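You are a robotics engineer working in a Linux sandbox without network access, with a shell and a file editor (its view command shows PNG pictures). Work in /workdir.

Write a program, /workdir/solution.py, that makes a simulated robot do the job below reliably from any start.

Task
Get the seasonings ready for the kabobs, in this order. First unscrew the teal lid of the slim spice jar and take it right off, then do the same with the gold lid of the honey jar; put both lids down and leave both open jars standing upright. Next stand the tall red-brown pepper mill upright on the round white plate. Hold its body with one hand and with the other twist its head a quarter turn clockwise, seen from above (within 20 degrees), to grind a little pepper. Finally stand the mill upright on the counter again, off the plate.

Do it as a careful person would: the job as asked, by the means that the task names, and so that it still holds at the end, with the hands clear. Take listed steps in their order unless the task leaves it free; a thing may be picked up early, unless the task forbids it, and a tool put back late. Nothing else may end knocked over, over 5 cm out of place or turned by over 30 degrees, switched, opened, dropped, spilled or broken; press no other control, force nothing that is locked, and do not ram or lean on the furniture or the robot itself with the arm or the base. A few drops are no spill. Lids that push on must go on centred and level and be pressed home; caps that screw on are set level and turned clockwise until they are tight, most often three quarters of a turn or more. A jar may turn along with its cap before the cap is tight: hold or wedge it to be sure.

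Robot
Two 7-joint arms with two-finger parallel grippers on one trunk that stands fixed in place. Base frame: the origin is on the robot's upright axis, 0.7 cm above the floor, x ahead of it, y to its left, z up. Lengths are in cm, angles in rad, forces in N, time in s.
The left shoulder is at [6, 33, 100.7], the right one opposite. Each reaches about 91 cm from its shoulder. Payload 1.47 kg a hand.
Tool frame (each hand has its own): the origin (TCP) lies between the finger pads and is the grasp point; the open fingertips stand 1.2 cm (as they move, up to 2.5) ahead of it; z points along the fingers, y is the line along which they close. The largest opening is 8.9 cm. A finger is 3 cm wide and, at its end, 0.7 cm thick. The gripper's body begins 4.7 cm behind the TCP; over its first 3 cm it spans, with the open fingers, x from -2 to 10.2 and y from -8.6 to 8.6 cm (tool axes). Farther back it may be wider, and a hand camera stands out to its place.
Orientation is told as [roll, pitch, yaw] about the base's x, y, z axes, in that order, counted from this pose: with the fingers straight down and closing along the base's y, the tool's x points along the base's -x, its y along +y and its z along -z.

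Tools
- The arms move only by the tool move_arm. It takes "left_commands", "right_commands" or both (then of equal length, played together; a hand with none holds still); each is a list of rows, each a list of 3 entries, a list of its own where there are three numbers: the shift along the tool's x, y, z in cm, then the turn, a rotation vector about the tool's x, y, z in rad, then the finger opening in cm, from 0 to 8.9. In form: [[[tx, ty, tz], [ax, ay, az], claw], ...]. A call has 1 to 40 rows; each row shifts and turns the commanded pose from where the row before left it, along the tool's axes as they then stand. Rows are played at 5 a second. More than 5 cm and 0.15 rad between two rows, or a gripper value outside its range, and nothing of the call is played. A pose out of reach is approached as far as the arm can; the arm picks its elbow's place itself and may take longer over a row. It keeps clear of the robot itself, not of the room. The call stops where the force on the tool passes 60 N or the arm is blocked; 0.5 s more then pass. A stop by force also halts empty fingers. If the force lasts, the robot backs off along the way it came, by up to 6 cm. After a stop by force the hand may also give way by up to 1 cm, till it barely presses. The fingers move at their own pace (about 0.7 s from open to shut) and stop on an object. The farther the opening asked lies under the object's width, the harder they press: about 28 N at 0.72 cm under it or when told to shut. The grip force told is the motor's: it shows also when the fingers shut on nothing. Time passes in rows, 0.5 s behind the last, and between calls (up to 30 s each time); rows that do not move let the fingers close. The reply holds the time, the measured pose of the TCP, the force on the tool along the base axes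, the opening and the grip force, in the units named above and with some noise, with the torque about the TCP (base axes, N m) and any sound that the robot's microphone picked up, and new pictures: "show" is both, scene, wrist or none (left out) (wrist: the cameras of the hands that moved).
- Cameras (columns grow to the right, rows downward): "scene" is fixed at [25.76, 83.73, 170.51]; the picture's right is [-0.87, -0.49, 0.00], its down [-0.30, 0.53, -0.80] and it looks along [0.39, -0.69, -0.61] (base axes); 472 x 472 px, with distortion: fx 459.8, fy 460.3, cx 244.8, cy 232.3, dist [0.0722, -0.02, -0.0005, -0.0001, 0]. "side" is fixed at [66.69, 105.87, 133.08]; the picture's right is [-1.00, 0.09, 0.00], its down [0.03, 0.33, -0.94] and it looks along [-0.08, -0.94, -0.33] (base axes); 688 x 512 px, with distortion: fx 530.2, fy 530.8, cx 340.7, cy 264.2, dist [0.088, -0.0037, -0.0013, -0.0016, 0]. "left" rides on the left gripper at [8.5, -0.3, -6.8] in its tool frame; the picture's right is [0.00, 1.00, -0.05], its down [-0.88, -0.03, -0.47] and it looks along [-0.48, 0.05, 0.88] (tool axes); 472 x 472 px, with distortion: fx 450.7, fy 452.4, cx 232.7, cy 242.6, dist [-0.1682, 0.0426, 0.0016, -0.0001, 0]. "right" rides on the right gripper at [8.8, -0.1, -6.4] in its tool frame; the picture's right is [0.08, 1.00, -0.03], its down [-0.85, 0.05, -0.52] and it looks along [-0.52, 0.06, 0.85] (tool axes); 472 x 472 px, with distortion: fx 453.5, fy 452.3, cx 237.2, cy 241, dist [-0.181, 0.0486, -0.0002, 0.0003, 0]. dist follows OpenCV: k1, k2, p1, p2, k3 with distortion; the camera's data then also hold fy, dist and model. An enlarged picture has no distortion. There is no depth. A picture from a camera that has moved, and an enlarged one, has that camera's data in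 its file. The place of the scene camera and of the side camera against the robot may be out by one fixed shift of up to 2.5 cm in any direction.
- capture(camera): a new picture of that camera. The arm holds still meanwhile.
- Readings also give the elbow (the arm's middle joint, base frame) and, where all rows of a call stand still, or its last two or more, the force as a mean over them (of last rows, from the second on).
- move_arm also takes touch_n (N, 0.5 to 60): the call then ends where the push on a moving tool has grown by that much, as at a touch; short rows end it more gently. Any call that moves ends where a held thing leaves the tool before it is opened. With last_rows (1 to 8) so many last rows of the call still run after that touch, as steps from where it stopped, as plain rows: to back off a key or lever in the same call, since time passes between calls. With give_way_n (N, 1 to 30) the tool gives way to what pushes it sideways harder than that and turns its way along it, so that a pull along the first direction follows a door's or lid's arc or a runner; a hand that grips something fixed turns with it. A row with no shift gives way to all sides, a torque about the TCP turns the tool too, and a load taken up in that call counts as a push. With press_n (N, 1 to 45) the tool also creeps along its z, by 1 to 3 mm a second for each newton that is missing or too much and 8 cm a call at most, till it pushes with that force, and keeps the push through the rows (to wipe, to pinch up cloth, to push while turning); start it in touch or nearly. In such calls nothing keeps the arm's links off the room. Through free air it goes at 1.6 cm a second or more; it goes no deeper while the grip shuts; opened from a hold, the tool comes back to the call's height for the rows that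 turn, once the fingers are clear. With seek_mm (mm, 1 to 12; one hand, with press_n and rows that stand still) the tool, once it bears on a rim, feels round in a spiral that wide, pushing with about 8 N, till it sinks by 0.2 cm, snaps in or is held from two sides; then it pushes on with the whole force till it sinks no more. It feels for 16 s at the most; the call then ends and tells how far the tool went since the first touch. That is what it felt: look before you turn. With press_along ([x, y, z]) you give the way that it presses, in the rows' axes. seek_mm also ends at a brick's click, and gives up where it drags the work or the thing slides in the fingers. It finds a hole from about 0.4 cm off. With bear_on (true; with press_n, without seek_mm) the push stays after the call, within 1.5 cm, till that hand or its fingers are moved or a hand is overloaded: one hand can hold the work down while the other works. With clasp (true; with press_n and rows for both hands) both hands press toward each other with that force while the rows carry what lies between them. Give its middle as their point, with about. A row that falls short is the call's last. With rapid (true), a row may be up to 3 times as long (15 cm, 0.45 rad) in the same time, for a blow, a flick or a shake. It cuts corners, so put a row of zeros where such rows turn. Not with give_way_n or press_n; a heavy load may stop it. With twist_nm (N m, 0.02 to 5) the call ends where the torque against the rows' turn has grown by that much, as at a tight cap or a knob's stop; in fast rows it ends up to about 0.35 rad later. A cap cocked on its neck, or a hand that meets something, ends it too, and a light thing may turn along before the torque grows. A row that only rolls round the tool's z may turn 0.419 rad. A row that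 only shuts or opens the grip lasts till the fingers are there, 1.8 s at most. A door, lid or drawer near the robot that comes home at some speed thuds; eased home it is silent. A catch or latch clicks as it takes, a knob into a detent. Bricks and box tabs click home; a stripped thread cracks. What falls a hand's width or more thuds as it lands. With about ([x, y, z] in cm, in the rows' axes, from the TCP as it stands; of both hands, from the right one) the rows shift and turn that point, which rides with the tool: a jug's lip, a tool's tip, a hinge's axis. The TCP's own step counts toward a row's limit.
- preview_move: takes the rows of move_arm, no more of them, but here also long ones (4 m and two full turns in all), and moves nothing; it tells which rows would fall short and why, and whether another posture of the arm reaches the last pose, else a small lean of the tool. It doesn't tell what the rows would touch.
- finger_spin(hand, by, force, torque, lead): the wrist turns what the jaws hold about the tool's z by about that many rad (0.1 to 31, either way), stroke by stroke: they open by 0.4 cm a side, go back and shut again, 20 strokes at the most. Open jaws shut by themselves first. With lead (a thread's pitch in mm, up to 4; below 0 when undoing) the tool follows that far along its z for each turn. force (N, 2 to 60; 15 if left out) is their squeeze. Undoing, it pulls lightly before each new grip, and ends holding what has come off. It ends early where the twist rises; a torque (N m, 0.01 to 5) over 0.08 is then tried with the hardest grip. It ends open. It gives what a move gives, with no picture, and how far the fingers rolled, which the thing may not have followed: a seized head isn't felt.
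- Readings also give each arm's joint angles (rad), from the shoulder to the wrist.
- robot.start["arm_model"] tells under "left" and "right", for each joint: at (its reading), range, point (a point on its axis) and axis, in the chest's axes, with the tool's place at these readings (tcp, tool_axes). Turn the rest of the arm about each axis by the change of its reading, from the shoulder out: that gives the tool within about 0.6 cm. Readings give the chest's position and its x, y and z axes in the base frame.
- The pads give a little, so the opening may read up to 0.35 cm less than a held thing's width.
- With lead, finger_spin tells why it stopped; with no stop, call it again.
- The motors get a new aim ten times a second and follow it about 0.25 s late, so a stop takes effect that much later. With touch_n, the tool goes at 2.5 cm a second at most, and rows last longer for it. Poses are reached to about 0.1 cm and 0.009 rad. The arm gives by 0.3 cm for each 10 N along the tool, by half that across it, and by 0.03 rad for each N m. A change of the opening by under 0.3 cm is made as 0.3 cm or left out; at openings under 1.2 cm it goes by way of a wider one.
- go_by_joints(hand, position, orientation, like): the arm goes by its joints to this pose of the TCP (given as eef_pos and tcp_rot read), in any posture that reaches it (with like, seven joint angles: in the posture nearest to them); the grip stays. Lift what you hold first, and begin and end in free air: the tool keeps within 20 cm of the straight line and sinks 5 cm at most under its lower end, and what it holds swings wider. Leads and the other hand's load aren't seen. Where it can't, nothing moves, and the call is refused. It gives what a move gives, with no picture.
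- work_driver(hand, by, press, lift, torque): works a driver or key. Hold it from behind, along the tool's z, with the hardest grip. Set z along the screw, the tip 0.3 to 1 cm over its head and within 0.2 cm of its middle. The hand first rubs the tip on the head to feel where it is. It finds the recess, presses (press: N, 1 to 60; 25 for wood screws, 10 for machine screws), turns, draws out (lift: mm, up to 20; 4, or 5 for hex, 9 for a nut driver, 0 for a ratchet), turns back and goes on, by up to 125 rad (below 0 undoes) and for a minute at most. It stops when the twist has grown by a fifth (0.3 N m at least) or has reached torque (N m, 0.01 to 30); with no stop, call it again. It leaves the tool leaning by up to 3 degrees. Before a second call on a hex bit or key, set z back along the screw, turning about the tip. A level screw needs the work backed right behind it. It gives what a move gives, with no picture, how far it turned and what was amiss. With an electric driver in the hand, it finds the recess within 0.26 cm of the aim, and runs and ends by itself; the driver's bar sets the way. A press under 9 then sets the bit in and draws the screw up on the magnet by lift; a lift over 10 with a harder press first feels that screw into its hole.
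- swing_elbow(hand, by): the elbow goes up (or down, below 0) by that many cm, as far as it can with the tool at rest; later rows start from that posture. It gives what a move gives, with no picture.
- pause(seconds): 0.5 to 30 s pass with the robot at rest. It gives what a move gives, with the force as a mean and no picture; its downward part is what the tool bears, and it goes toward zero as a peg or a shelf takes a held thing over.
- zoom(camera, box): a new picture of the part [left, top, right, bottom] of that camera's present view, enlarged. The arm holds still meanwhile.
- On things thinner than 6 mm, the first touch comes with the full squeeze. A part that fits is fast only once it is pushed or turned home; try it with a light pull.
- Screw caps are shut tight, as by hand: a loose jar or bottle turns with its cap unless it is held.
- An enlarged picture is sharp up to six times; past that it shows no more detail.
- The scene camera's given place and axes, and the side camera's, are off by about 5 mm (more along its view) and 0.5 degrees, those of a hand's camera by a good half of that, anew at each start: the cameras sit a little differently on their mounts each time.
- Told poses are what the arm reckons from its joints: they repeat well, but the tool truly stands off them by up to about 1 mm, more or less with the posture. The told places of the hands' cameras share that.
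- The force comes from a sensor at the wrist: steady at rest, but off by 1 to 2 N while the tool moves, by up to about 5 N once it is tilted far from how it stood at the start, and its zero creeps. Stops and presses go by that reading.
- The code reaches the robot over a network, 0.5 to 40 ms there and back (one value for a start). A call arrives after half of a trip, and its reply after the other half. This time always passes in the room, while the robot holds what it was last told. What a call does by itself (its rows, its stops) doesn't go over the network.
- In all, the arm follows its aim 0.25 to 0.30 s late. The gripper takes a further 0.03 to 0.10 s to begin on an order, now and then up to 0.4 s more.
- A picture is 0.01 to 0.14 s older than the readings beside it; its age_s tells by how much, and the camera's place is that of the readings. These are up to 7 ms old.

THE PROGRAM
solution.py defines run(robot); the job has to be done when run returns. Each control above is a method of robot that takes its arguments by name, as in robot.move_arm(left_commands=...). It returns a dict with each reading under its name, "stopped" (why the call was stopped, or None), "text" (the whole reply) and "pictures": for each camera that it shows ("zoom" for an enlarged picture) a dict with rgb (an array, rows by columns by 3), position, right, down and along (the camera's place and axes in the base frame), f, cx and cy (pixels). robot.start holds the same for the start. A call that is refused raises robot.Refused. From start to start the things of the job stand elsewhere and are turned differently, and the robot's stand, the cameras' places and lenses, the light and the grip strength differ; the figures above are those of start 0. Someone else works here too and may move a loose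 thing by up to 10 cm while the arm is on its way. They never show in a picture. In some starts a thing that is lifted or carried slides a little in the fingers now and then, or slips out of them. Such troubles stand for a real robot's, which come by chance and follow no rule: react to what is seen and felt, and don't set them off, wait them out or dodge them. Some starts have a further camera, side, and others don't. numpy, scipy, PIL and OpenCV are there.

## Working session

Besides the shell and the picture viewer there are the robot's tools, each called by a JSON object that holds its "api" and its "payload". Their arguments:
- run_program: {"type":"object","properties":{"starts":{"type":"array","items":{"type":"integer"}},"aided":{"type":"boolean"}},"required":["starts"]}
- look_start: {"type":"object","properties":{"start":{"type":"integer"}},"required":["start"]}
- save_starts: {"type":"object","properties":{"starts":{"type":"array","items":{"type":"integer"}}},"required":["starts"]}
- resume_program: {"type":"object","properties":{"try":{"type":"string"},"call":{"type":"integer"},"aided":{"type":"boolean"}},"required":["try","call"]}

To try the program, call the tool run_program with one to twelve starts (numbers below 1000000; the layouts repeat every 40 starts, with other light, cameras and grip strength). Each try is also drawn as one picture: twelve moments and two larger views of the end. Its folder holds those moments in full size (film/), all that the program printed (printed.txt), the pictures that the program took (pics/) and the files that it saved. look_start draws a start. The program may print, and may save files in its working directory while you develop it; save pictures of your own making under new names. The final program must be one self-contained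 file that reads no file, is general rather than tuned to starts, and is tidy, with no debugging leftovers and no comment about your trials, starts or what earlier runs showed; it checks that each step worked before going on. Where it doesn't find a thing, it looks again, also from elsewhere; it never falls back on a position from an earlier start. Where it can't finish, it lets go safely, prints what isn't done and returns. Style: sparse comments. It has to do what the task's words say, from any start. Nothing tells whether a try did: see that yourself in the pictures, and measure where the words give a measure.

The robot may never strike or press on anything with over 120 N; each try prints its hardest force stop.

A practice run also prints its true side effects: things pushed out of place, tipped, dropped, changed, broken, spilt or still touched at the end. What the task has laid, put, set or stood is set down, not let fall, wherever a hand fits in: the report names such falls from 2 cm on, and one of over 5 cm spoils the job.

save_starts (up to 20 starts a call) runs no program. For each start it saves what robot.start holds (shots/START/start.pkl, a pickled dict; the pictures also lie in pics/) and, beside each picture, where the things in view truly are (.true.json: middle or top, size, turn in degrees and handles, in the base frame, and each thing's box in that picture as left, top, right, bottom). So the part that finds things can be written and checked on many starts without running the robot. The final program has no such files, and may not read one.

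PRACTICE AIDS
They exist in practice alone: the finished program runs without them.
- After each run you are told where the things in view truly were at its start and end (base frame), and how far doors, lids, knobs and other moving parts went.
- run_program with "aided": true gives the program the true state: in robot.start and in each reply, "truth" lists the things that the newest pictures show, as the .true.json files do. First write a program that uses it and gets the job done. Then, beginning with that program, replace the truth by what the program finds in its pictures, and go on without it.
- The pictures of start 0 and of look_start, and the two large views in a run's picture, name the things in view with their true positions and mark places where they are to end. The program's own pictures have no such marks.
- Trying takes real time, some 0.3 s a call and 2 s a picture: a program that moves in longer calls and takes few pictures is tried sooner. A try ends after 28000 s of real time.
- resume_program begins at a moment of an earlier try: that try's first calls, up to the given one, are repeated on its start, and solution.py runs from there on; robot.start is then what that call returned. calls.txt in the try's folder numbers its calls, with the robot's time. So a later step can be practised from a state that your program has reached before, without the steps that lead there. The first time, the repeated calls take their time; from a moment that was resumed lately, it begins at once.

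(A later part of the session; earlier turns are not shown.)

```bash
cd /workdir && wc -l src/*.py && cat src/a_head.py src/b_see.py
```

```text
   67 src/a_head.py
  277 src/b_see.py
  170 src/c_arm.py
  345 src/d_plan.py
  398 src/e_job.py
 1257 total
"""Opens the spice jar and the honey jar, then grinds pepper on the plate.

Lengths are in cm and angles in degrees. A pose is (x, y, z, heading, pitch): the fingers
close along a level line and point along the heading, pitch degrees below the horizon.
"""
from dataclasses import dataclass
from itertools import combinations, product

import cv2
import numpy as np
from scipy import ndimage
from scipy.optimize import least_squares
from scipy.sparse import csr_matrix
from scipy.sparse.csgraph import dijkstra
from scipy.spatial import cKDTree
from scipy.spatial.transform import Rotation

FINGERS_DOWN = np.diag([-1.0, 1.0, -1.0])
USUAL_COUNTER_HEIGHT = 91.0

LID_SEAT = 8.6
HEAD_HEIGHT = 21.1
PLATE_FLOOR = 0.65
MILL_PROFILE = [(0, 2.85), (1.5, 2.9), (2.6, 2.85), (3.5, 2.6), (6, 2.3), (8.5, 2.0), (11, 1.9), (14, 2.0),
                (18, 2.3), (19.7, 2.35), (20.4, 2.55), (21.1, 2.82), (21.8, 2.6), (22.4, 1.9)]


class Setback(Exception):
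    """A step did not work out; it may be tried again."""


def unit(heading):
    a = np.radians(heading)
    return np.stack([np.cos(a), np.sin(a)], -1)


def bearing(vector):
    return np.degrees(np.arctan2(vector[..., 1], vector[..., 0]))


def length(vector):
    return np.linalg.norm(vector, axis=-1)


def ramp(value, zero, one):
    return np.clip((value - zero) / (one - zero), 0, 1)


def at_height(xy, z):
    xy = np.asarray(xy, float)
    return np.stack(np.broadcast_arrays(xy[..., 0], xy[..., 1], z), -1)


def blur(image, sigma):
    return cv2.GaussianBlur(image, (0, 0), sigma)


def morph(mask, operation, radius):
    kernel = cv2.getStructuringElement(cv2.MORPH_ELLIPSE, (2 * radius + 1, 2 * radius + 1))
    return cv2.morphologyEx(mask.astype(np.uint8), operation, kernel) > 0


def sample(image, pixels):
    """Values of a one-channel image at (column, row) positions."""
    return ndimage.map_coordinates(image, [pixels[..., 1], pixels[..., 0]], order=1, mode="nearest")


# ---------------------------------------------------------------- seeing

class View:
    """A hand camera's picture with its geometry."""

    def __init__(self, picture, hand, tcp, tool, gap):
        self.hand = hand
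        self.rgb = blur(picture["rgb"].astype(np.float32), 0.8)
        self.focal = np.array([picture["f"], picture.get("fy", picture["f"])])
        self.centre = np.array([picture["cx"], picture["cy"]])
        self.dist = np.array(picture.get("dist", np.zeros(5)), float)
        self.told_eye = np.array(picture["position"], float)
        self.told_axes = np.column_stack([picture["right"], picture["down"], picture["along"]])
        self.remount(np.zeros(6))
        self.clear = np.zeros(self.rgb.shape[:2], np.float32)
        self.clear[2:-2, 2:-2] = 1
        for side in (-1, 1):
            corners = product((-1.7, 1.7), (side * (gap / 2 - 0.5), side * (gap / 2 + 2)), (-4, fingertip(gap) + 0.5))
            self.fill(self.clear, tcp + np.array(list(corners)) @ tool.T, 0)
        self.tones = None

    def remount(self, error):
        self.eye = self.told_eye + self.told_axes @ error[:3]
        self.axes = self.told_axes @ Rotation.from_rotvec(error[3:]).as_matrix()

    def rays(self, points):
        return (points - self.eye) @ self.axes

    def hits(self, rays, z):
        ways = rays @ self.axes.T
        return (self.eye + ways * (z - self.eye[2]) / ways[:, 2:])[:, :2]

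    def project(self, points):
        rays = self.rays(points)
        depth = np.maximum(rays[..., 2], 0.5)
        x, y = rays[..., 0] / depth, rays[..., 1] / depth
        k1, k2, p1, p2, k3 = self.dist
        rr = np.minimum(x * x + y * y, 1)
        gain = 1 + rr * (k1 + rr * (k2 + rr * k3))
        bent = [x * gain + 2 * p1 * x * y + p2 * (rr + 2 * x * x), y * gain + p1 * (rr + 2 * y * y) + 2 * p2 * x * y]
        return (np.stack(bent, -1) * self.focal + self.centre).astype(np.float32)

    def shows(self, pixels):
        return sample(self.clear, pixels) > 0.9

    def fill(self, mask, points, value):
        hull = cv2.convexHull(np.round(self.project(points).reshape(-1, 2) * 16).astype(np.int32))
        cv2.fillConvexPoly(mask, hull, value, shift=4)

    def balance(self, counter_rgb):
        """Redness, yellowness and lightness against the counter, which cancels light and colour cast."""
        r, g, b = np.moveaxis(np.log((self.rgb + 4) / (np.float32(counter_rgb) + 4)), -1, 0)
        self.tones = r - g, g - b, g

    def likeness(self, colour):
        red, yellow, light = self.tones
        glare = ramp(self.rgb[..., 0], 215, 245) * ramp(self.rgb[..., 1], 180, 220)
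        if colour == "teal":
            return ramp(red, -0.22, -0.45) * ramp(yellow, 0.3, 0.15) * ramp(yellow, -0.6, -0.4) * (1 - glare)
        if colour == "gold":
            gold = ramp(yellow, 0.12, 0.35) * ramp(abs(red), 0.45, 0.25) * ramp(light, -0.9, -0.1)
            return np.maximum(gold, 0.6 * glare)
        if colour == "red":
            return ramp(red, 0.22, 0.5)
        return np.maximum(ramp(light, 0.45, 0.9) * ramp(yellow, 0.25, 0.1) * ramp(red, 0.15, 0), glare)


class Shape:
    """The coloured part of an upright round thing, from its (height, radius) profile."""

    def __init__(self, colour, profile, spread=0.02):
        self.colour, self.spread = colour, spread
        heights, radii = np.array(profile, float).T
        self.heights = np.union1d(heights, np.arange(heights[0], heights[-1], 0.7))
        self.radii = np.interp(self.heights, heights, radii)
        self.rings = at_height(self.radii[:, None, None] * unit(np.arange(0, 360, 7.5)), self.heights[:, None])

    def votes(self, views, feet):
        """How well the colour fills the shape, and ends with it, with its foot at each of these places."""
        levels = np.unique(np.linspace(len(self.heights) - 1, 0, 1 + len(self.heights) // 6).astype(int))
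        rings = self.rings[levels, ::4]
        total, weight = np.zeros(len(feet)), np.full(len(feet), 0.4)
        for view in views:
            like = blur(view.likeness(self.colour), 1.5)
            near = np.flatnonzero(view.shows(view.project(feet[:, None] + rings.mean(1))).any(1))
            inner, outer = (view.project(feet[near, None, None] + rings * [k, k, 1]) for k in (0.75, 1.3))
            seen = view.shows(inner) & view.shows(outer)
            total[near] += (seen * sample(like, inner) * (1 - 0.7 * sample(like, outer))).mean((1, 2))
            weight[near] += seen.mean((1, 2))
        return total / weight

    def outline(self, view, foot, size):
        """The ring points on the silhouette, with their pixels and outward normals."""
        rings = foot + self.rings * [size, size, 1]
        mask = np.zeros_like(view.clear)
        for k in range(max(len(rings) - 1, 1)):
            view.fill(mask, rings[k:k + 2], 1)
        mask, pixels = blur(mask, 2.5), view.project(rings)
        on_rim = (sample(mask, pixels) < 0.66) & view.shows(pixels)
        pixels = pixels[on_rim]
        normals = np.stack([sample(mask, pixels - d) - sample(mask, pixels + d) for d in np.eye(2)], -1)
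        return self.rings[on_rim], pixels, normals / (length(normals)[:, None] + 1e-6)

    def edges(self, view, foot, size, span):
        """Where the picture has this colour's edge, within span of the silhouette."""
        points, pixels, normals = self.outline(view, foot, size)
        scale = view.focal[0] / length(foot + points - view.eye)
        steps = np.arange(-span - 0.3, span + 0.301, 0.05)
        probes = pixels[:, None] + (scale[:, None] * steps)[..., None] * normals[:, None]
        like = ndimage.uniform_filter1d(sample(view.likeness(self.colour), probes), 5, axis=1)
        tones = np.stack([sample(tone, probes) for tone in view.tones], -1)
        jump = length(ndimage.gaussian_filter1d(tones, 1.5, axis=1, order=1))[:, 6:-6]
        strength = jump / (jump + 0.05) * (0.05 + like[:, 2:-10]) * (1.25 - like[:, 10:-2])
        best = (strength * (1 - 0.4 * (steps[6:-6] / span) ** 2)).argmax(1)
        rows = np.arange(len(best))
        return points, probes[rows, best + 6], normals / scale[:, None], ramp(strength[rows, best], 0.04, 0.2)

    def fit(self, views, foot):
        """Lays the silhouette on the pictures' edges: gives the share that agrees, the foot and the size."""
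        state = np.r_[foot, 1.0]

        def misses(x):
            return np.concatenate([((view.project(x[:3] + points * [x[3], x[3], 1]) - pixels) * normals).sum(1)
                                   for view, (points, pixels, normals, _) in zip(views, found)])

        def residuals(x):
            return np.r_[misses(x) * trust, 0.5 * (x[2] - foot[2]), 0.1 * (x[3] - 1) / self.spread]

        for span in (1.2, 0.6, 0.35):
            found = [self.edges(view, state[:3], state[3], span) for view in views]
            strength = np.concatenate([f[3] for f in found])
            if strength.sum() < 8:
                return 0.0, foot, 1.0
            for width in (span, span / 2, span / 4):
                trust = np.sqrt(strength / (1 + (misses(state) / width) ** 2))
                now = residuals(state)
                slopes = np.column_stack([(residuals(state + d) - now) / 0.02 for d in 0.02 * np.eye(4)])
                state = state - np.linalg.lstsq(slopes, now, rcond=None)[0]
        if abs(state[2] - foot[2]) > 1.2 or abs(state[3] - 1) > 0.06 + 2 * self.spread:
            return 0.0, foot, 1.0
        return (strength * (abs(misses(state)) < 0.2)).sum() / max(len(strength), 30), state[:3], state[3]

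    def find(self, views, feet):
        """The best fit among these places, or None."""
        votes = self.votes(views, feet)
        fits = []
        for _ in range(3):
            k = votes.argmax()
            if votes[k] < 0.15:
                break
            share, foot, size = self.fit(views, feet[k])
            if share > 0.5:
                fits.append((share + votes[k], foot, size))
            votes[length(feet - feet[k]) < 1.5 * self.radii.max()] = 0
        return max(fits, key=lambda fit: fit[0])[1:] if fits else None


class Counter:
    """The counter top, found from where its speckles agree between views."""

    CELL = 0.2
    CORNER = np.array([0.0, -100.0])
    MOUNT_SPREAD = np.array([0.3, 0.3, 0.4, 0.004, 0.004, 0.004])

    def __init__(self):
        self.xy = self.CORNER + self.CELL * np.stack(np.mgrid[:550, :1000], -1)
        self.z = USUAL_COUNTER_HEIGHT
        self.mounts = {"left": np.zeros(6), "right": np.zeros(6)}
        self.views, self.speckles, self.ties = [], [], []
        self.inward, self.edge = unit(0), 0.0
        self.bare = self.room = None

    def depth(self, xy):
        """Distance behind the front edge."""
        return xy[..., :2] @ self.inward - self.edge

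    def room_at(self, xy):
        """Distance to the trays, the bowls and the counter's ends."""
        return sample(self.room, ((xy[..., :2] - self.CORNER) / self.CELL)[..., ::-1])

    def flatten(self, view):
        """The view's fine texture, laid on the counter's plane."""
        pixels = view.project(at_height(self.xy, self.z))
        grey = np.log(view.rgb @ np.float32([0.6, 0.3, 0.1]) + 8)
        flat = cv2.remap(grey, pixels, None, cv2.INTER_LINEAR, borderMode=cv2.BORDER_REPLICATE)
        flat -= blur(flat, 2)
        return flat / (np.sqrt(blur(flat * flat, 3)) + 0.01) * cv2.remap(view.clear, pixels, None, cv2.INTER_NEAREST)

    def match(self, first, second):
        """Pairs of places that show the same speckles in two flattened views."""
        def peak(before, top, after):
            return (before - after) / (2 * (before - 2 * top + after))

        shared = ndimage.minimum_filter((first * second != 0)[::5, ::5], 9, mode="constant")[::5, ::5]
        pairs = []
        for r, c in np.argwhere(shared[:-1, :-1]) * 25:
            score = cv2.matchTemplate(second[r - 25:r + 26, c - 25:c + 26], first[r - 12:r + 13, c - 12:c + 13],
                                      cv2.TM_CCORR_NORMED)
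            p, q = np.unravel_index(score.argmax(), score.shape)
            if score[p, q] > 0.6 and 0 < p < 26 and 0 < q < 26 and (score > 0.7 * score[p, q]).sum() < 10:
                shift = [p - 13 + peak(*score[p - 1:p + 2, q]), q - 13 + peak(*score[p, q - 1:q + 2])]
                pairs.append([self.xy[r, c], self.xy[r, c] + self.CELL * np.array(shift)])
        return at_height(np.reshape(pairs, (-1, 2, 2)), self.z)

    def register(self, view, keep):
        """Ties a view to the earlier ones, which refines the counter's height and the cameras' mounts."""
        flat = self.flatten(view)
        for other, speckles in zip(self.views, self.speckles):
            pairs = self.match(flat, speckles)
            if len(pairs) > 3:
                self.ties.append((view, view.rays(pairs[:, 0]), other, other.rays(pairs[:, 1])))
        if keep:
            self.views.append(view)
            self.speckles.append(flat)

    def adjust(self):
        def gaps(x):
            self.z = x[0]
            self.mounts = {"left": x[1:7] * self.MOUNT_SPREAD, "right": x[7:] * self.MOUNT_SPREAD}
            for view in views:
                view.remount(self.mounts[view.hand])
            return np.vstack([a.hits(rays_a, self.z) - b.hits(rays_b, self.z) for a, rays_a, b, rays_b in self.ties])

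        if not self.ties:
            raise Setback("the counter top was not found")
        views = {tie[0] for tie in self.ties} | set(self.views)
        x = np.r_[self.z, self.mounts["left"] / self.MOUNT_SPREAD, self.mounts["right"] / self.MOUNT_SPREAD]
        for width in (2, 0.6, 0.25, 0.15):
            trust = 1 / (1 + (length(gaps(x))[:, None] / width) ** 2)
            x = least_squares(lambda v: np.r_[(gaps(v) * trust).ravel(), 0.15 * v[1:]], x, max_nfev=4).x
        gaps(x)
        self.speckles = [self.flatten(view) for view in self.views]

    def trace(self):
        """Finds the bare top and its front edge."""
        slopes = [(cv2.Sobel(s, -1, 1, 0), cv2.Sobel(s, -1, 0, 1)) for s in self.speckles]
        energies = [blur(u * u + v * v, 4) + 1 for u, v in slopes]
        agreed = np.zeros(self.xy.shape[:2], bool)
        for ((u1, v1), e1), ((u2, v2), e2) in combinations(zip(slopes, energies), 2):
            if (u1 * u2).any():
                uu, vv, uv = blur(u1 * u2, 4), blur(v1 * v2, 4), blur(u1 * v2 + v1 * u2, 4)
                # A straight edge agrees in one direction only, speckles in all.
                agreed |= uu + vv - np.hypot(uu - vv, uv) > 0.4 * np.sqrt(e1 * e2)
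        self.bare = morph(morph(agreed, cv2.MORPH_CLOSE, 2), cv2.MORPH_OPEN, 8)
        columns = np.flatnonzero(self.bare.any(0))
        points = self.xy[self.bare.argmax(0)[columns], columns]
        if len(points) < 60:
            raise Setback("the counter top was not found")
        best = 0
        for heading in np.arange(-70, 70, 0.2):
            counts = np.histogram(points @ unit(heading), 1000, (0, 100))[0]
            counts = ndimage.gaussian_filter1d(counts.astype(float), 2.5)
            if counts.max() > best:
                best, self.inward, self.edge = counts.max(), unit(heading), counts.argmax() * 0.1

    def chart(self, things):
        """Maps the room that the job's own things have on the counter."""
        between = np.zeros(self.bare.shape, np.uint8)
        cells = np.int32([(thing.xy - self.CORNER)[::-1] / self.CELL for thing in things])
        cv2.fillConvexPoly(between, cv2.convexHull(cells), 1)
        free = self.bare | morph(between, cv2.MORPH_DILATE, 15)
        for thing in things:
            free |= length(self.xy - thing.xy) < thing.radius + 1.5
        front = self.depth(self.xy) < 1
        free = morph(free | front, cv2.MORPH_CLOSE, 4)
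        free = morph(ndimage.binary_fill_holes(morph(free, cv2.MORPH_OPEN, 6)), cv2.MORPH_OPEN, 16)
        self.room = ndimage.distance_transform_edt(free | front) * self.CELL

    def colour_in(self, view):
        for source in [view] + sorted(self.views, key=lambda other: other.hand != view.hand):
            pixels = source.project(at_height(self.xy[::4, ::4][self.bare[::4, ::4]], self.z))
            columns, rows = pixels[source.shows(pixels)].astype(int).T
            if len(rows) > 600:
                break
        return np.median(source.rgb[rows, columns], axis=0)
```

```bash
cd /workdir && cat src/c_arm.py src/d_plan.py
```

```text
# ---------------------------------------------------------------- arms

WIDE_OPEN = 8.9
WRIST_BACK = 24.7
WRIST_OFFSET = 7.6


def fingertip(gap):
    """How far the fingertips stand ahead of the TCP."""
    return float(np.interp(gap, [0, 4, 6, WIDE_OPEN], [2.5, 2.35, 2.05, 1.2]))


def make_pose(xy, z, heading, pitch):
    xy = np.asarray(xy, float)
    return np.stack(np.broadcast_arrays(xy[..., 0], xy[..., 1], z, heading, pitch), -1)


def change(x=0.0, y=0.0, z=0.0, heading=0.0, pitch=0.0):
    return np.array([x, y, z, heading, pitch])


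def tool_axes(poses):
    ahead, pitch = unit(poses[..., 3]), np.radians(poses[..., 4])
    x = at_height(ahead * np.sin(pitch)[..., None], np.cos(pitch))
    z = at_height(ahead * np.cos(pitch)[..., None], -np.sin(pitch))
    return np.stack([x, np.cross(z, x), z], -1)


def wrapped(degrees):
    return (degrees + 180) % 360 - 180


class Arm:
    def __init__(self, robot, readings, name):
        self.robot, self.readings, self.name = robot, readings, name
        model = robot.start["arm_model"][name]
        self.shoulder = np.add(robot.start["chest position"], model["point"][0])
        self.swivel = model["axis"][0][2]
        self.camera = (robot.start["pictures"][name]["position"] - self.read("eef_pos")) @ self.tool
        self.opening = WIDE_OPEN
        self.way_out = []
        self.load = None

    def read(self, key):
        return np.array(self.readings[f"{self.name}_{key}"], float)

    @property
    def tool(self):
        return Rotation.from_euler("xyz", self.read("tcp_rot")).as_matrix() @ FINGERS_DOWN

    @property
    def pose(self):
        _, y, z = self.tool.T
        heading = bearing(np.array([-y[1], y[0]]))
        return np.r_[self.read("eef_pos"), heading, bearing(np.array([z[:2] @ unit(heading), -z[2]]))]

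    def outward(self, xy):
        return bearing(xy[..., :2] - self.shoulder[:2])

    def wrists(self, poses):
        """Where the wrist joint stands, from the shoulder."""
        axes = tool_axes(poses)
        x, z = axes[..., 0], axes[..., 2]
        back = poses[..., :3] - WRIST_BACK * z - self.shoulder
        across = back - (back * z).sum(-1, keepdims=True) * z
        return back - WRIST_OFFSET * np.where(poses[..., 4:] > 45, across / length(across)[..., None], x)

    def slack(self, poses):
        """Reach to spare; below zero a pose is too far, too near or too twisted."""
        wrist = self.wrists(poses)
        twist = np.interp(poses[..., 4], [50, 90], [75, 150]) - abs(wrapped(poses[..., 3] - bearing(wrist)))
        return np.min([63.6 - length(wrist), length(wrist[..., :2]) - 13, length(wrist) - 19, twist / 5], 0)

    def spheres(self, poses, gap):
        """Spheres (x, y, z, radius) that cover the hand and the forearm at each pose."""
        half, tip = gap / 2, fingertip(gap)
        paired = np.array([[0.7, half + 0.3, tip - 0.8, 0.9], [-0.7, half + 0.3, tip - 0.8, 0.9],
                           [0, half + 0.4, tip - 3, 1.4], [0, half + 1.2, tip - 5, 1.5],
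                           [0, 5.6 + 0.2 * gap, -4.4 - 0.27 * gap, 1.3], [0, 3, -7, 2.6], [0, 2.3, -11.5, 3.5]])
        single = [[0, 0, -7, 2.5], [-4, 0, -10.2, 2.4], [*(self.camera + [0.5, 0, -1.6]), 2], [6, 0, -10.7, 1.2],
                  [0, 0, -16.5, 4.6], [-2, 0, -21, 5], [0, 0, -26, 4.2]]
        hand = np.vstack([paired, paired * [1, -1, 1, 1], single])
        axes, wrist = tool_axes(poses), self.wrists(poses)
        to_elbow = [0, 0, 25] - wrist
        to_elbow /= length(to_elbow)[..., None]
        arm = (self.shoulder + wrist)[..., None, :] + np.stack([4 * axes[..., 1], -4 * axes[..., 1], 9 * to_elbow], -2)
        centres = np.concatenate([poses[..., None, :3] + hand[:, :3] @ np.swapaxes(axes, -1, -2), arm], -2)
        radii = np.broadcast_to(np.r_[hand[:, 3], 5.5, 5.5, 6][:, None], centres.shape[:-1] + (1,))
        return np.concatenate([centres, radii], -1)

    def call(self, control, **arguments):
        try:
            reply = getattr(self.robot, control)(**arguments)
        except self.robot.Refused as refusal:
            raise Setback(f"{control} was refused: {refusal}") from refusal
        self.readings.update(reply)
        return reply

    def play(self, rows, **options):
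        """Plays the rows and tells whether they ended at the touch that was asked for."""
        for first in range(0, len(rows), 40):
            stop = self.call("move_arm", **{f"{self.name}_commands": rows[first:first + 40]}, **options)["stopped"]
            if stop and "touch_n" in options and "as much as was asked" in stop:
                return True
            if stop:
                raise Setback(stop)
        return False

    def still(self, count):
        return [[[0, 0, 0], [0, 0, 0], self.opening]] * count

    def rows(self, poses, axes, speed, turn_speed):
        rows, last = [], self.pose
        for goal in poses:
            way = goal - last
            count = int(max(length(way[:3]) / speed, length(way[3:]) / turn_speed) * 5) + 1
            for pose in np.linspace(last, goal, count + 1)[1:]:
                turned = tool_axes(pose)
                turn = Rotation.from_matrix(axes.T @ turned).as_rotvec()
                rows.append([(way[:3] @ axes / count).tolist(), turn.tolist(), self.opening])
                axes = turned
            last = goal
        return rows

    def move(self, *poses, speed=24, settle=0):
        """Goes through the poses in free air."""
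        axes = tool_axes(self.pose)
        roll = Rotation.from_matrix(self.tool.T @ axes).as_rotvec()
        count = int(length(roll) / 0.14 + 0.9)
        levelling = [[[0, 0, 0], (roll / count).tolist(), self.opening] for _ in range(count)]
        self.play(levelling + self.rows(poses, axes if count else self.tool, speed, 38) + self.still(settle))

    def expect(self, pose):
        miss = self.pose - pose
        if length(miss[:3]) > 0.7 or length(miss[3:]) > 3:
            raise Setback(f"the {self.name} hand fell short of its aim")

    def nudge(self, step, speed=5, turn_speed=38, **options):
        """Shifts the commanded pose, whatever presses on the hand."""
        pose = self.pose
        return self.play(self.rows([pose + step], tool_axes(pose), speed, turn_speed), **options)

    def lower(self, depth, force=3):
        return self.nudge(change(z=-depth), speed=1.2, touch_n=force)

    def jaws(self, opening):
        self.opening = float(min(opening, WIDE_OPEN))
        self.play(self.still(1))
        return float(self.read("finger_gap"))

    def swing_to(self, pose):
        """Goes by the joints, into the posture with the elbow up and the wrist unwound."""
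        angles = Rotation.from_matrix(tool_axes(pose) @ FINGERS_DOWN).as_euler("xyz")
        posture = [float(self.swivel * np.radians(self.outward(pose))), -0.3, 0, 1.8, 0, 1.0, 0]
        self.call("go_by_joints", hand=self.name, position=pose[:3].tolist(), orientation=angles.tolist(), like=posture)

    def arc(self, start, goal):
        """Poses on the way between two, with the wrist going round the shoulder."""
        poses = np.linspace(start, goal, 3 + int(abs(self.outward(goal) - self.outward(start)) / 35))
        lever = WRIST_BACK * tool_axes(poses)[:, :2, 2]
        ends = (poses[:, :2] - lever - self.shoulder[:2])[[0, -1]]
        radius, heading = (np.linspace(*f(ends), len(poses)) for f in (length, bearing))
        poses[:, :2] = self.shoulder[:2] + radius[:, None] * unit(heading) + lever
        return poses[1:]

    def photograph(self):
        picture = self.call("capture", camera=self.name)["pictures"][self.name]
        return View(picture, self.name, self.read("eef_pos"), self.tool, float(self.read("finger_gap")))


# ---------------------------------------------------------------- planning

STROKE = 76
QUARTER_TURN = 90
CARRY_LIFT = 1.3
CLUTTER_HEIGHT = 12
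MOVE_COST = 12
SKEWS = (0, -15, 15, -30, 30, -45, 45)


@dataclass(frozen=True)
class Grip:
    """How the fingers take a thing: TCP height over its foot, pitch, width there, TCP short of its axis."""
    height: float
    pitch: float
    width: float
    short: float = 0.0
    cost: float = 0.0

    @property
    def opening(self):
        return min(self.width + 3.6, WIDE_OPEN)


@dataclass(eq=False)
class Thing:
    name: str
    radius: float
    height: float
    shape: Shape
    carry_grips: tuple = ()
    hold_grip: Grip = None
    lid: "Thing" = None
    xy: np.ndarray = None
    floor: float = 0.0

    @property
    def mark(self):
        """The shape by which it is found, and that shape's height over the counter."""
        return (self.lid.shape, self.floor + LID_SEAT) if self.lid else (self.shape, self.floor)

    @property
    def grips(self):
        if not self.lid:
            return self.carry_grips
        return self.carry_grips + tuple(Grip(LID_SEAT + 2.1, pitch, 2 * self.lid.radius, short, 5)
                                        for pitch, short in ((50, 0.7), (68, 0.5)))


@dataclass
class Plan:
    """A step: its cost, the spheres that it sweeps and what the job needs to carry it out."""
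    cost: float = np.inf
    step: str = ""
    details: tuple = ()
    sweep: np.ndarray = None


def cheapest(plans):
    return min(plans, key=lambda plan: plan.cost, default=Plan())


def tightness(clearance, least, roomy, weight):
    return np.where(clearance < least, np.inf, weight * ramp(clearance, roomy, least) ** 2)


def way_in(pose):
    """The poses by which the fingers come in along their axis: a first look, a last look, the grip."""
    back = -tool_axes(pose)[..., 2]
    way = np.stack([pose] * 3, -2)
    way[..., 0, :3] += 15 * back
    way[..., 0, 2] = np.maximum(way[..., 0, 2], pose[..., 2] + 11)
    way[..., 1, :3] += 7 * back
    return way


def way_down(pose, heading):
    """The poses by which the fingers come from above, leaning along the heading while they are high."""
    way = pose[..., None, :] + [change(z=8, pitch=-15), change(z=2.6), change()]
    way[..., 0, 3] = heading
    return way


def gather(*spheres):
    return np.vstack([np.reshape(group, (-1, 4)) for group in spheres])


class Planner:
    """Chooses hands, headings and places from which each step has room."""

    def __init__(self, counter, arms, things, mill, plate):
        self.counter, self.arms, self.things, self.mill, self.plate = counter, arms, things, mill, plate
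        depth, along = np.mgrid[4:40:2, -110:110:2].reshape(2, -1, 1)
        spots = (counter.edge + depth) * counter.inward + along * unit(bearing(counter.inward) + 90)
        reach = np.min([length(spots - arm.shoulder[:2]) for arm in arms], 0)
        self.spots = spots[(counter.room_at(spots) > 0) & (reach < 88) & (spots[:, 0] > 0)]
        self.doubts = {}

    def other(self, arm):
        return self.arms[arm is self.arms[0]]

    def besides(self, *skipped):
        return [thing for thing in self.things if thing not in skipped]

    def doubt(self, *choice):
        return self.doubts.get(choice, 0.0)

    def grip_pose(self, arm, grip, skew, xy, floor=0.0):
        heading = arm.outward(xy) + skew
        return make_pose(xy - grip.short * unit(heading), self.counter.z + floor + grip.height, heading, grip.pitch)

    def clearance(self, spheres, thing, xy=None):
        xy = thing.xy if xy is None else xy
        beside = np.hypot(spheres[..., 0] - xy[..., :1], spheres[..., 1] - xy[..., 1:]) - thing.radius
        above = spheres[..., 2] - self.counter.z - thing.floor - thing.height
        return (np.hypot(beside.clip(0), above.clip(0)) - spheres[..., 3]).min(-1)

    def pose_cost(self, arm, poses, gap, things):
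        cost = tightness(arm.slack(poses), 0, 2.5, 3)
        able = np.isfinite(cost)
        spheres = arm.spheres(poses[able], gap)
        height, radii = spheres[..., 2] - self.counter.z, spheres[..., 3]
        over_top = np.hypot((-self.counter.depth(spheres) - 1.5).clip(0), height.clip(0)) - radii
        by_clutter = np.hypot(self.counter.room_at(spheres), (height - CLUTTER_HEIGHT).clip(0)) - radii
        cost[able] += tightness(over_top.min(-1), 0.3, 0.6, 1) + 3 * (ramp(by_clutter, 1, -2) ** 2).sum(-1)
        for thing in things:
            cost[able] += tightness(self.clearance(spheres, thing), 0.6, 3.5, 6)
        return cost

    def way_cost(self, arm, way, gap, things):
        poses = np.concatenate([way, (way[..., 1:, :] + way[..., :-1, :]) / 2], -2)
        cost = np.full(way.shape[:-2], np.inf)
        able = arm.slack(way).min(-1) > 0
        cost[able] = self.pose_cost(arm, poses[able], gap, things).max(-1)
        return cost

    def body_cost(self, thing, xy, things):
        cost = 4 * ramp(self.counter.depth(xy), 7.5, 3) + 10 * ramp(self.counter.room_at(xy) - thing.radius, 3, -1) ** 2
        for other in things:
            gap = length(xy - other.xy) - other.radius - thing.radius
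            now = length(thing.xy - other.xy) - other.radius - thing.radius
            cost = cost + tightness(gap, min(1.2, now - 0.1), 4, 6)
        return cost

    def standing_cost(self, thing, xy, things, keep_free):
        cost = tightness(self.counter.depth(xy), 5.9, 10, 3)
        cost += tightness(self.counter.room_at(xy) - thing.radius, 2, 5, 4)
        for other in things:
            cost += tightness(length(xy - other.xy) - other.radius - thing.radius, 2.2, 10, 4)
        return cost + self.hindrance(thing, xy, keep_free)

    def hindrance(self, thing, xy, keep_free):
        return 2.5 * MOVE_COST * ramp(self.clearance(keep_free, thing, xy), 4, 1)

    def body_sweep(self, thing, path):
        return np.column_stack([at_height(path, self.counter.z + 1), np.full(len(path), thing.radius)])

    def carry(self, thing, goals, goal_cost, ignored=()):
        """The best way to take a thing low over the counter, round the others, to one of the goals."""
        over_plate = thing is self.mill and (thing.floor > 0 or len(goals) == 1)
        things = self.besides(thing, *ignored, *[self.plate] * over_plate)
        goals, goal_cost = goals[np.isfinite(goal_cost)], goal_cost[np.isfinite(goal_cost)]
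        if not len(goals):
            return Plan()
        nodes = np.vstack([thing.xy, self.spots, goals])
        a, b = cKDTree(nodes).query_pairs(3.2, output_type="ndarray").T
        body_cost = self.body_cost(thing, nodes, things)
        best = Plan()
        for grip, skew, arm in product(thing.grips, SKEWS, self.arms):
            poses = self.grip_pose(arm, grip, skew, nodes, thing.floor)
            fixed = MOVE_COST + grip.cost + 0.04 * abs(skew) + self.doubt(thing, arm, grip, skew)
            fixed += self.way_cost(arm, way_in(poses[:1]), grip.opening, things)[0]
            if fixed + goal_cost.min() >= best.cost:
                continue
            toll = 0.12 + 0.08 * (body_cost + self.pose_cost(arm, poses + change(z=CARRY_LIFT), grip.width, things))
            weights = (length(nodes[a] - nodes[b]) + 0.01) * (toll[a] + toll[b]) / 2
            ok = np.isfinite(weights)
            graph = csr_matrix((weights[ok], (a[ok], b[ok])), (len(nodes),) * 2)
            travel, previous = dijkstra(graph, directed=False, indices=0, return_predecessors=True)
            leaving = self.way_cost(arm, way_in(poses[-len(goals):]), grip.opening, things)
            total = fixed + travel[-len(goals):] + leaving + goal_cost
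            if total.min() < best.cost:
                route = [len(nodes) - len(goals) + total.argmin()]
                while route[0]:
                    route.insert(0, previous[route[0]])
                path = nodes[route]
                path[1:-1] = (path[:-2] + path[1:-1] + path[2:]) / 3
                sweep = gather(arm.spheres(poses[route], grip.width), self.body_sweep(thing, path),
                               arm.spheres(way_in(poses[[0, route[-1]]]), grip.opening))
                best = Plan(total.min(), "carry", (thing, arm, grip, skew, path), sweep)
        return best

    def put_aside(self, thing, keep_free, ignored=()):
        cost = self.standing_cost(thing, self.spots, self.besides(thing, *ignored), keep_free)
        cost[self.clearance(keep_free, thing, self.spots) < 2.5] = np.inf
        return self.carry(thing, self.spots, cost, ignored)

    def lid_way(self, arm, jar, xy, holder_heading):
        """Down to the lid and through one stroke, with the hand's camera turned away from the holder."""
        z = self.counter.z + LID_SEAT + 0.1 + fingertip(2 * jar.lid.radius)
        first, last = holder_heading - STROKE / 2, holder_heading + STROKE / 2
        way = way_down(make_pose(xy, z, first, 90), np.clip(arm.outward(xy), first, last))
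        return np.concatenate([way, way[..., -1:, :] + [change(heading=STROKE / 2), change(heading=STROKE)]], -2)

    def opening(self, jar, keep_free, ignored=()):
        """Opens the jar where it stands, or first takes it to where both hands get at it."""
        things, grip = self.besides(jar, *ignored), jar.hold_grip
        spots = np.vstack([jar.xy, self.spots])
        lid_room = self.standing_cost(jar.lid, self.spots, things, keep_free)
        near = cKDTree(self.spots)
        choices, costs = list(product(self.arms, SKEWS)), []
        for holder, skew in choices:
            turner, hold = self.other(holder), self.grip_pose(holder, grip, skew, spots)
            cost = self.way_cost(holder, way_in(hold), grip.opening, things)
            cost += self.way_cost(turner, self.lid_way(turner, jar, spots, hold[:, 3]), WIDE_OPEN, things)
            down = make_pose(self.spots, self.counter.z + 6, turner.outward(self.spots), 90)
            lid_cost = np.where(turner.slack(down) > 0, lid_room, np.inf).clip(0, MOVE_COST)
            beside = spots[:, None] + 11 * unit(hold[:, 3:4] + np.arange(-90, 91, 30))
            cost += 0.5 * lid_cost[near.query(beside)[1]].min(1)
            costs.append(cost + 0.04 * abs(skew) + self.doubt(jar, holder, grip, skew))
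        work, picks = np.min(costs, 0), np.argmin(costs, 0)

        def sweep(k):
            holder, skew = choices[picks[k]]
            turner, hold = self.other(holder), self.grip_pose(holder, grip, skew, spots[k])
            return gather(holder.spheres(way_in(hold), grip.opening),
                          turner.spheres(self.lid_way(turner, jar, spots[k], hold[3]), WIDE_OPEN))

        holder, skew = choices[picks[0]]
        here = Plan(work[0] + self.hindrance(jar, spots[:1], keep_free)[0], "unscrew", (jar, holder, grip, skew), sweep(0))
        moved = self.carry(jar, self.spots, work[1:] + self.standing_cost(jar, self.spots, things, keep_free), ignored)
        if here.cost <= moved.cost:
            return here
        moved.sweep = gather(moved.sweep, sweep(length(spots - moved.details[-1][-1]).argmin()))
        return moved

    def lid_route(self, arm, holder, jar, keep_free):
        """The poses that take a lid from over its jar to just over a free place."""
        width, things, start = 2 * jar.lid.radius, self.besides(jar), arm.pose
        cost = self.standing_cost(jar.lid, self.spots, things, keep_free)
        distance = length(self.spots - jar.xy)
        cost += 0.2 * distance + tightness(distance - jar.radius - jar.lid.radius, 2.5, 6, 3)
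        spots, cost = self.spots[np.argsort(cost)[:250]], np.sort(cost)[:250]
        other_hand = holder.spheres(holder.pose, holder.read("finger_gap"))
        aside = spots - start[:2]
        aside *= (1 - 0.8 * (1 - 10 / length(aside)).clip(0))[:, None]
        routes = []
        for heading in start[3] + np.arange(-120, 31, 30):
            turned = np.clip(heading, start[3] - STROKE, start[3])
            over = make_pose(start[:2] + aside, start[2] - 1, turned, 90)
            over[:, 4] -= 2.5 * (1 - arm.slack(over)).clip(0, 10)
            down = make_pose(spots, self.counter.z + fingertip(width) + 1.6, heading, 90)
            route = np.stack([np.broadcast_to(make_pose(start[:2], start[2], turned, 90), over.shape), over, down], 1)
            poses = np.concatenate([np.linspace(route[:, k], route[:, k + 1], 5, axis=1)[:, 1:] for k in (0, 1)], 1)
            total = cost + self.pose_cost(arm, poses, width + 1.5, things).max(1) + 0.01 * abs(heading - start[3])
            for k in np.argsort(total)[:40]:
                spheres = arm.spheres(poses[k], width + 1.5)
                apart = length(spheres[1:, :, None, :3] - other_hand[:, :3]) - spheres[1:, :, 3:] - other_hand[:, 3]
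                least = min(apart.min(), self.clearance(spheres[3:], jar).min())
                routes.append((total[k] + tightness(least, 0.7, 2.5, 5), route[k]))
        cost, route = min(routes, key=lambda entry: entry[0])
        return route if np.isfinite(cost) else None

    def head_way(self, arm, xy, pitch, skew):
        """Down to the mill's head and through the quarter turn, clockwise from above."""
        heading = arm.outward(xy) + skew
        start = make_pose(xy, self.counter.z + PLATE_FLOOR + HEAD_HEIGHT + 0.6, heading + QUARTER_TURN / 2, pitch)
        way = way_down(start, heading)
        return np.concatenate([way, way[..., -1:, :] - np.outer([0.5, 1], change(heading=QUARTER_TURN))], -2)

    def grinding_cost(self, xy, things):
        """For each place of the mill: the cost of grinding there, and the hands' best choices."""
        grip, costs, picks = self.mill.hold_grip, [], []
        turns = list(product((90, 75, 62), (0, -25, 25)))
        for holder in self.arms:
            turner = self.other(holder)
            hold = np.array([self.way_cost(holder, way_in(self.grip_pose(holder, grip, skew, xy, PLATE_FLOOR)),
                                           grip.opening, things)
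                             + 0.04 * abs(skew) + self.doubt(self.mill, holder, grip, skew) for skew in SKEWS])
            turn = np.array([self.way_cost(turner, self.head_way(turner, xy, pitch, skew), WIDE_OPEN, things)
                             + 0.04 * (90 - pitch + abs(skew)) for pitch, skew in turns])
            stretch = tightness(87.5 - length(xy - holder.shoulder[:2]), 0, 5, 8)
            costs.append(hold.min(0) + turn.min(0) + stretch)
            picks.append([(holder, grip, SKEWS[h], turns[t]) for h, t in zip(hold.argmin(0), turn.argmin(0))])
        return np.min(costs, 0), [picks[arm][k] for k, arm in enumerate(np.argmin(costs, 0))]

    def slide(self, goals, goal_cost, ignored=()):
        """The best straight drag of the plate, under two fingertips, to one of the goals."""
        plate, things = self.plate, self.besides(self.plate, *ignored)
        paths = np.linspace(np.broadcast_to(plate.xy, goals.shape), goals, 9, axis=1)
        room = self.counter.room_at(paths)
        cost = goal_cost + MOVE_COST + 0.25 * length(goals - plate.xy)
        cost = cost + 3 * (np.minimum(room[:, [0, -1]].min(1), plate.radius + 1) - room.min(1)).clip(0)
        for thing in things:
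            gaps = length(paths - thing.xy) - thing.radius - plate.radius
            cost = cost + tightness(gaps[:, 1:].min(1), min(0.8, gaps[0, 0] - 0.1), 3.5, 6)
        plans = []
        for arm, grip, skew in product(self.arms, plate.carry_grips, SKEWS[:5]):
            poses = make_pose(paths, self.counter.z + grip.height, arm.outward(paths[:, 4:5]) + skew, grip.pitch)
            total = cost + self.way_cost(arm, poses[:, ::4], grip.width, things) + 0.04 * abs(skew) + grip.cost
            total += self.way_cost(arm, way_in(poses[:, [0, -1]]), grip.width, things).max(1)
            k = total.argmin()
            plans.append(Plan(total[k] + self.doubt(plate, arm, grip, skew), "slide", (plate, arm, grip, skew, goals[k]),
                              gather(self.body_sweep(plate, paths[k]), arm.spheres(poses[k], grip.width))))
        return cheapest(plans)

    def grinding(self, ignored=()):
        """Grinds where the plate lies, or first slides the plate to where both hands get at it."""
        plate, mill = self.plate, self.mill
        fits = (self.counter.depth(self.spots) > plate.radius - 0.5) & \
            (self.counter.room_at(self.spots) > plate.radius + 1.5)
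        spots = np.vstack([plate.xy, self.spots[fits]]) if mill.floor == 0 else mill.xy[None]
        costs, picks = self.grinding_cost(spots, self.besides(mill, plate, *ignored))

        def sweep(k):
            holder, grip, skew, _ = picks[k]
            hold = self.grip_pose(holder, grip, skew, spots[k], PLATE_FLOOR)
            return gather(holder.spheres(way_in(hold), grip.opening), self.body_sweep(plate, spots[k:k + 1]))

        here = Plan(costs[0], "grind", (mill, *picks[0]), sweep(0))
        if mill.floor > 0:
            return here
        slid = self.slide(spots, costs + MOVE_COST / 2, ignored)
        if here.cost <= slid.cost:
            return here
        slid.sweep = gather(slid.sweep, sweep(length(spots - slid.details[-1]).argmin()))
        return slid

    def with_room(self, make_plan, subject, keep_free):
        """The plan itself or, where other things are in its way, one that sets one of them aside."""
        loose = self.besides(subject, self.plate)
        direct, ideal = make_plan(()), make_plan(loose)
        if direct.cost <= ideal.cost + 1.5 * MOVE_COST:
            return direct
        options = [direct]
        for thing in loose:
            for plan, extra in ((make_plan([thing]), 0), (ideal, 2 * MOVE_COST)):
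                worthwhile = plan.cost + extra + MOVE_COST < cheapest(options).cost
                if worthwhile and self.clearance(plan.sweep, thing) < 2.5:
                    aside = self.put_aside(thing, gather(plan.sweep, keep_free))
                    aside.cost += plan.cost + extra
                    options.append(aside)
        return cheapest(options)
```

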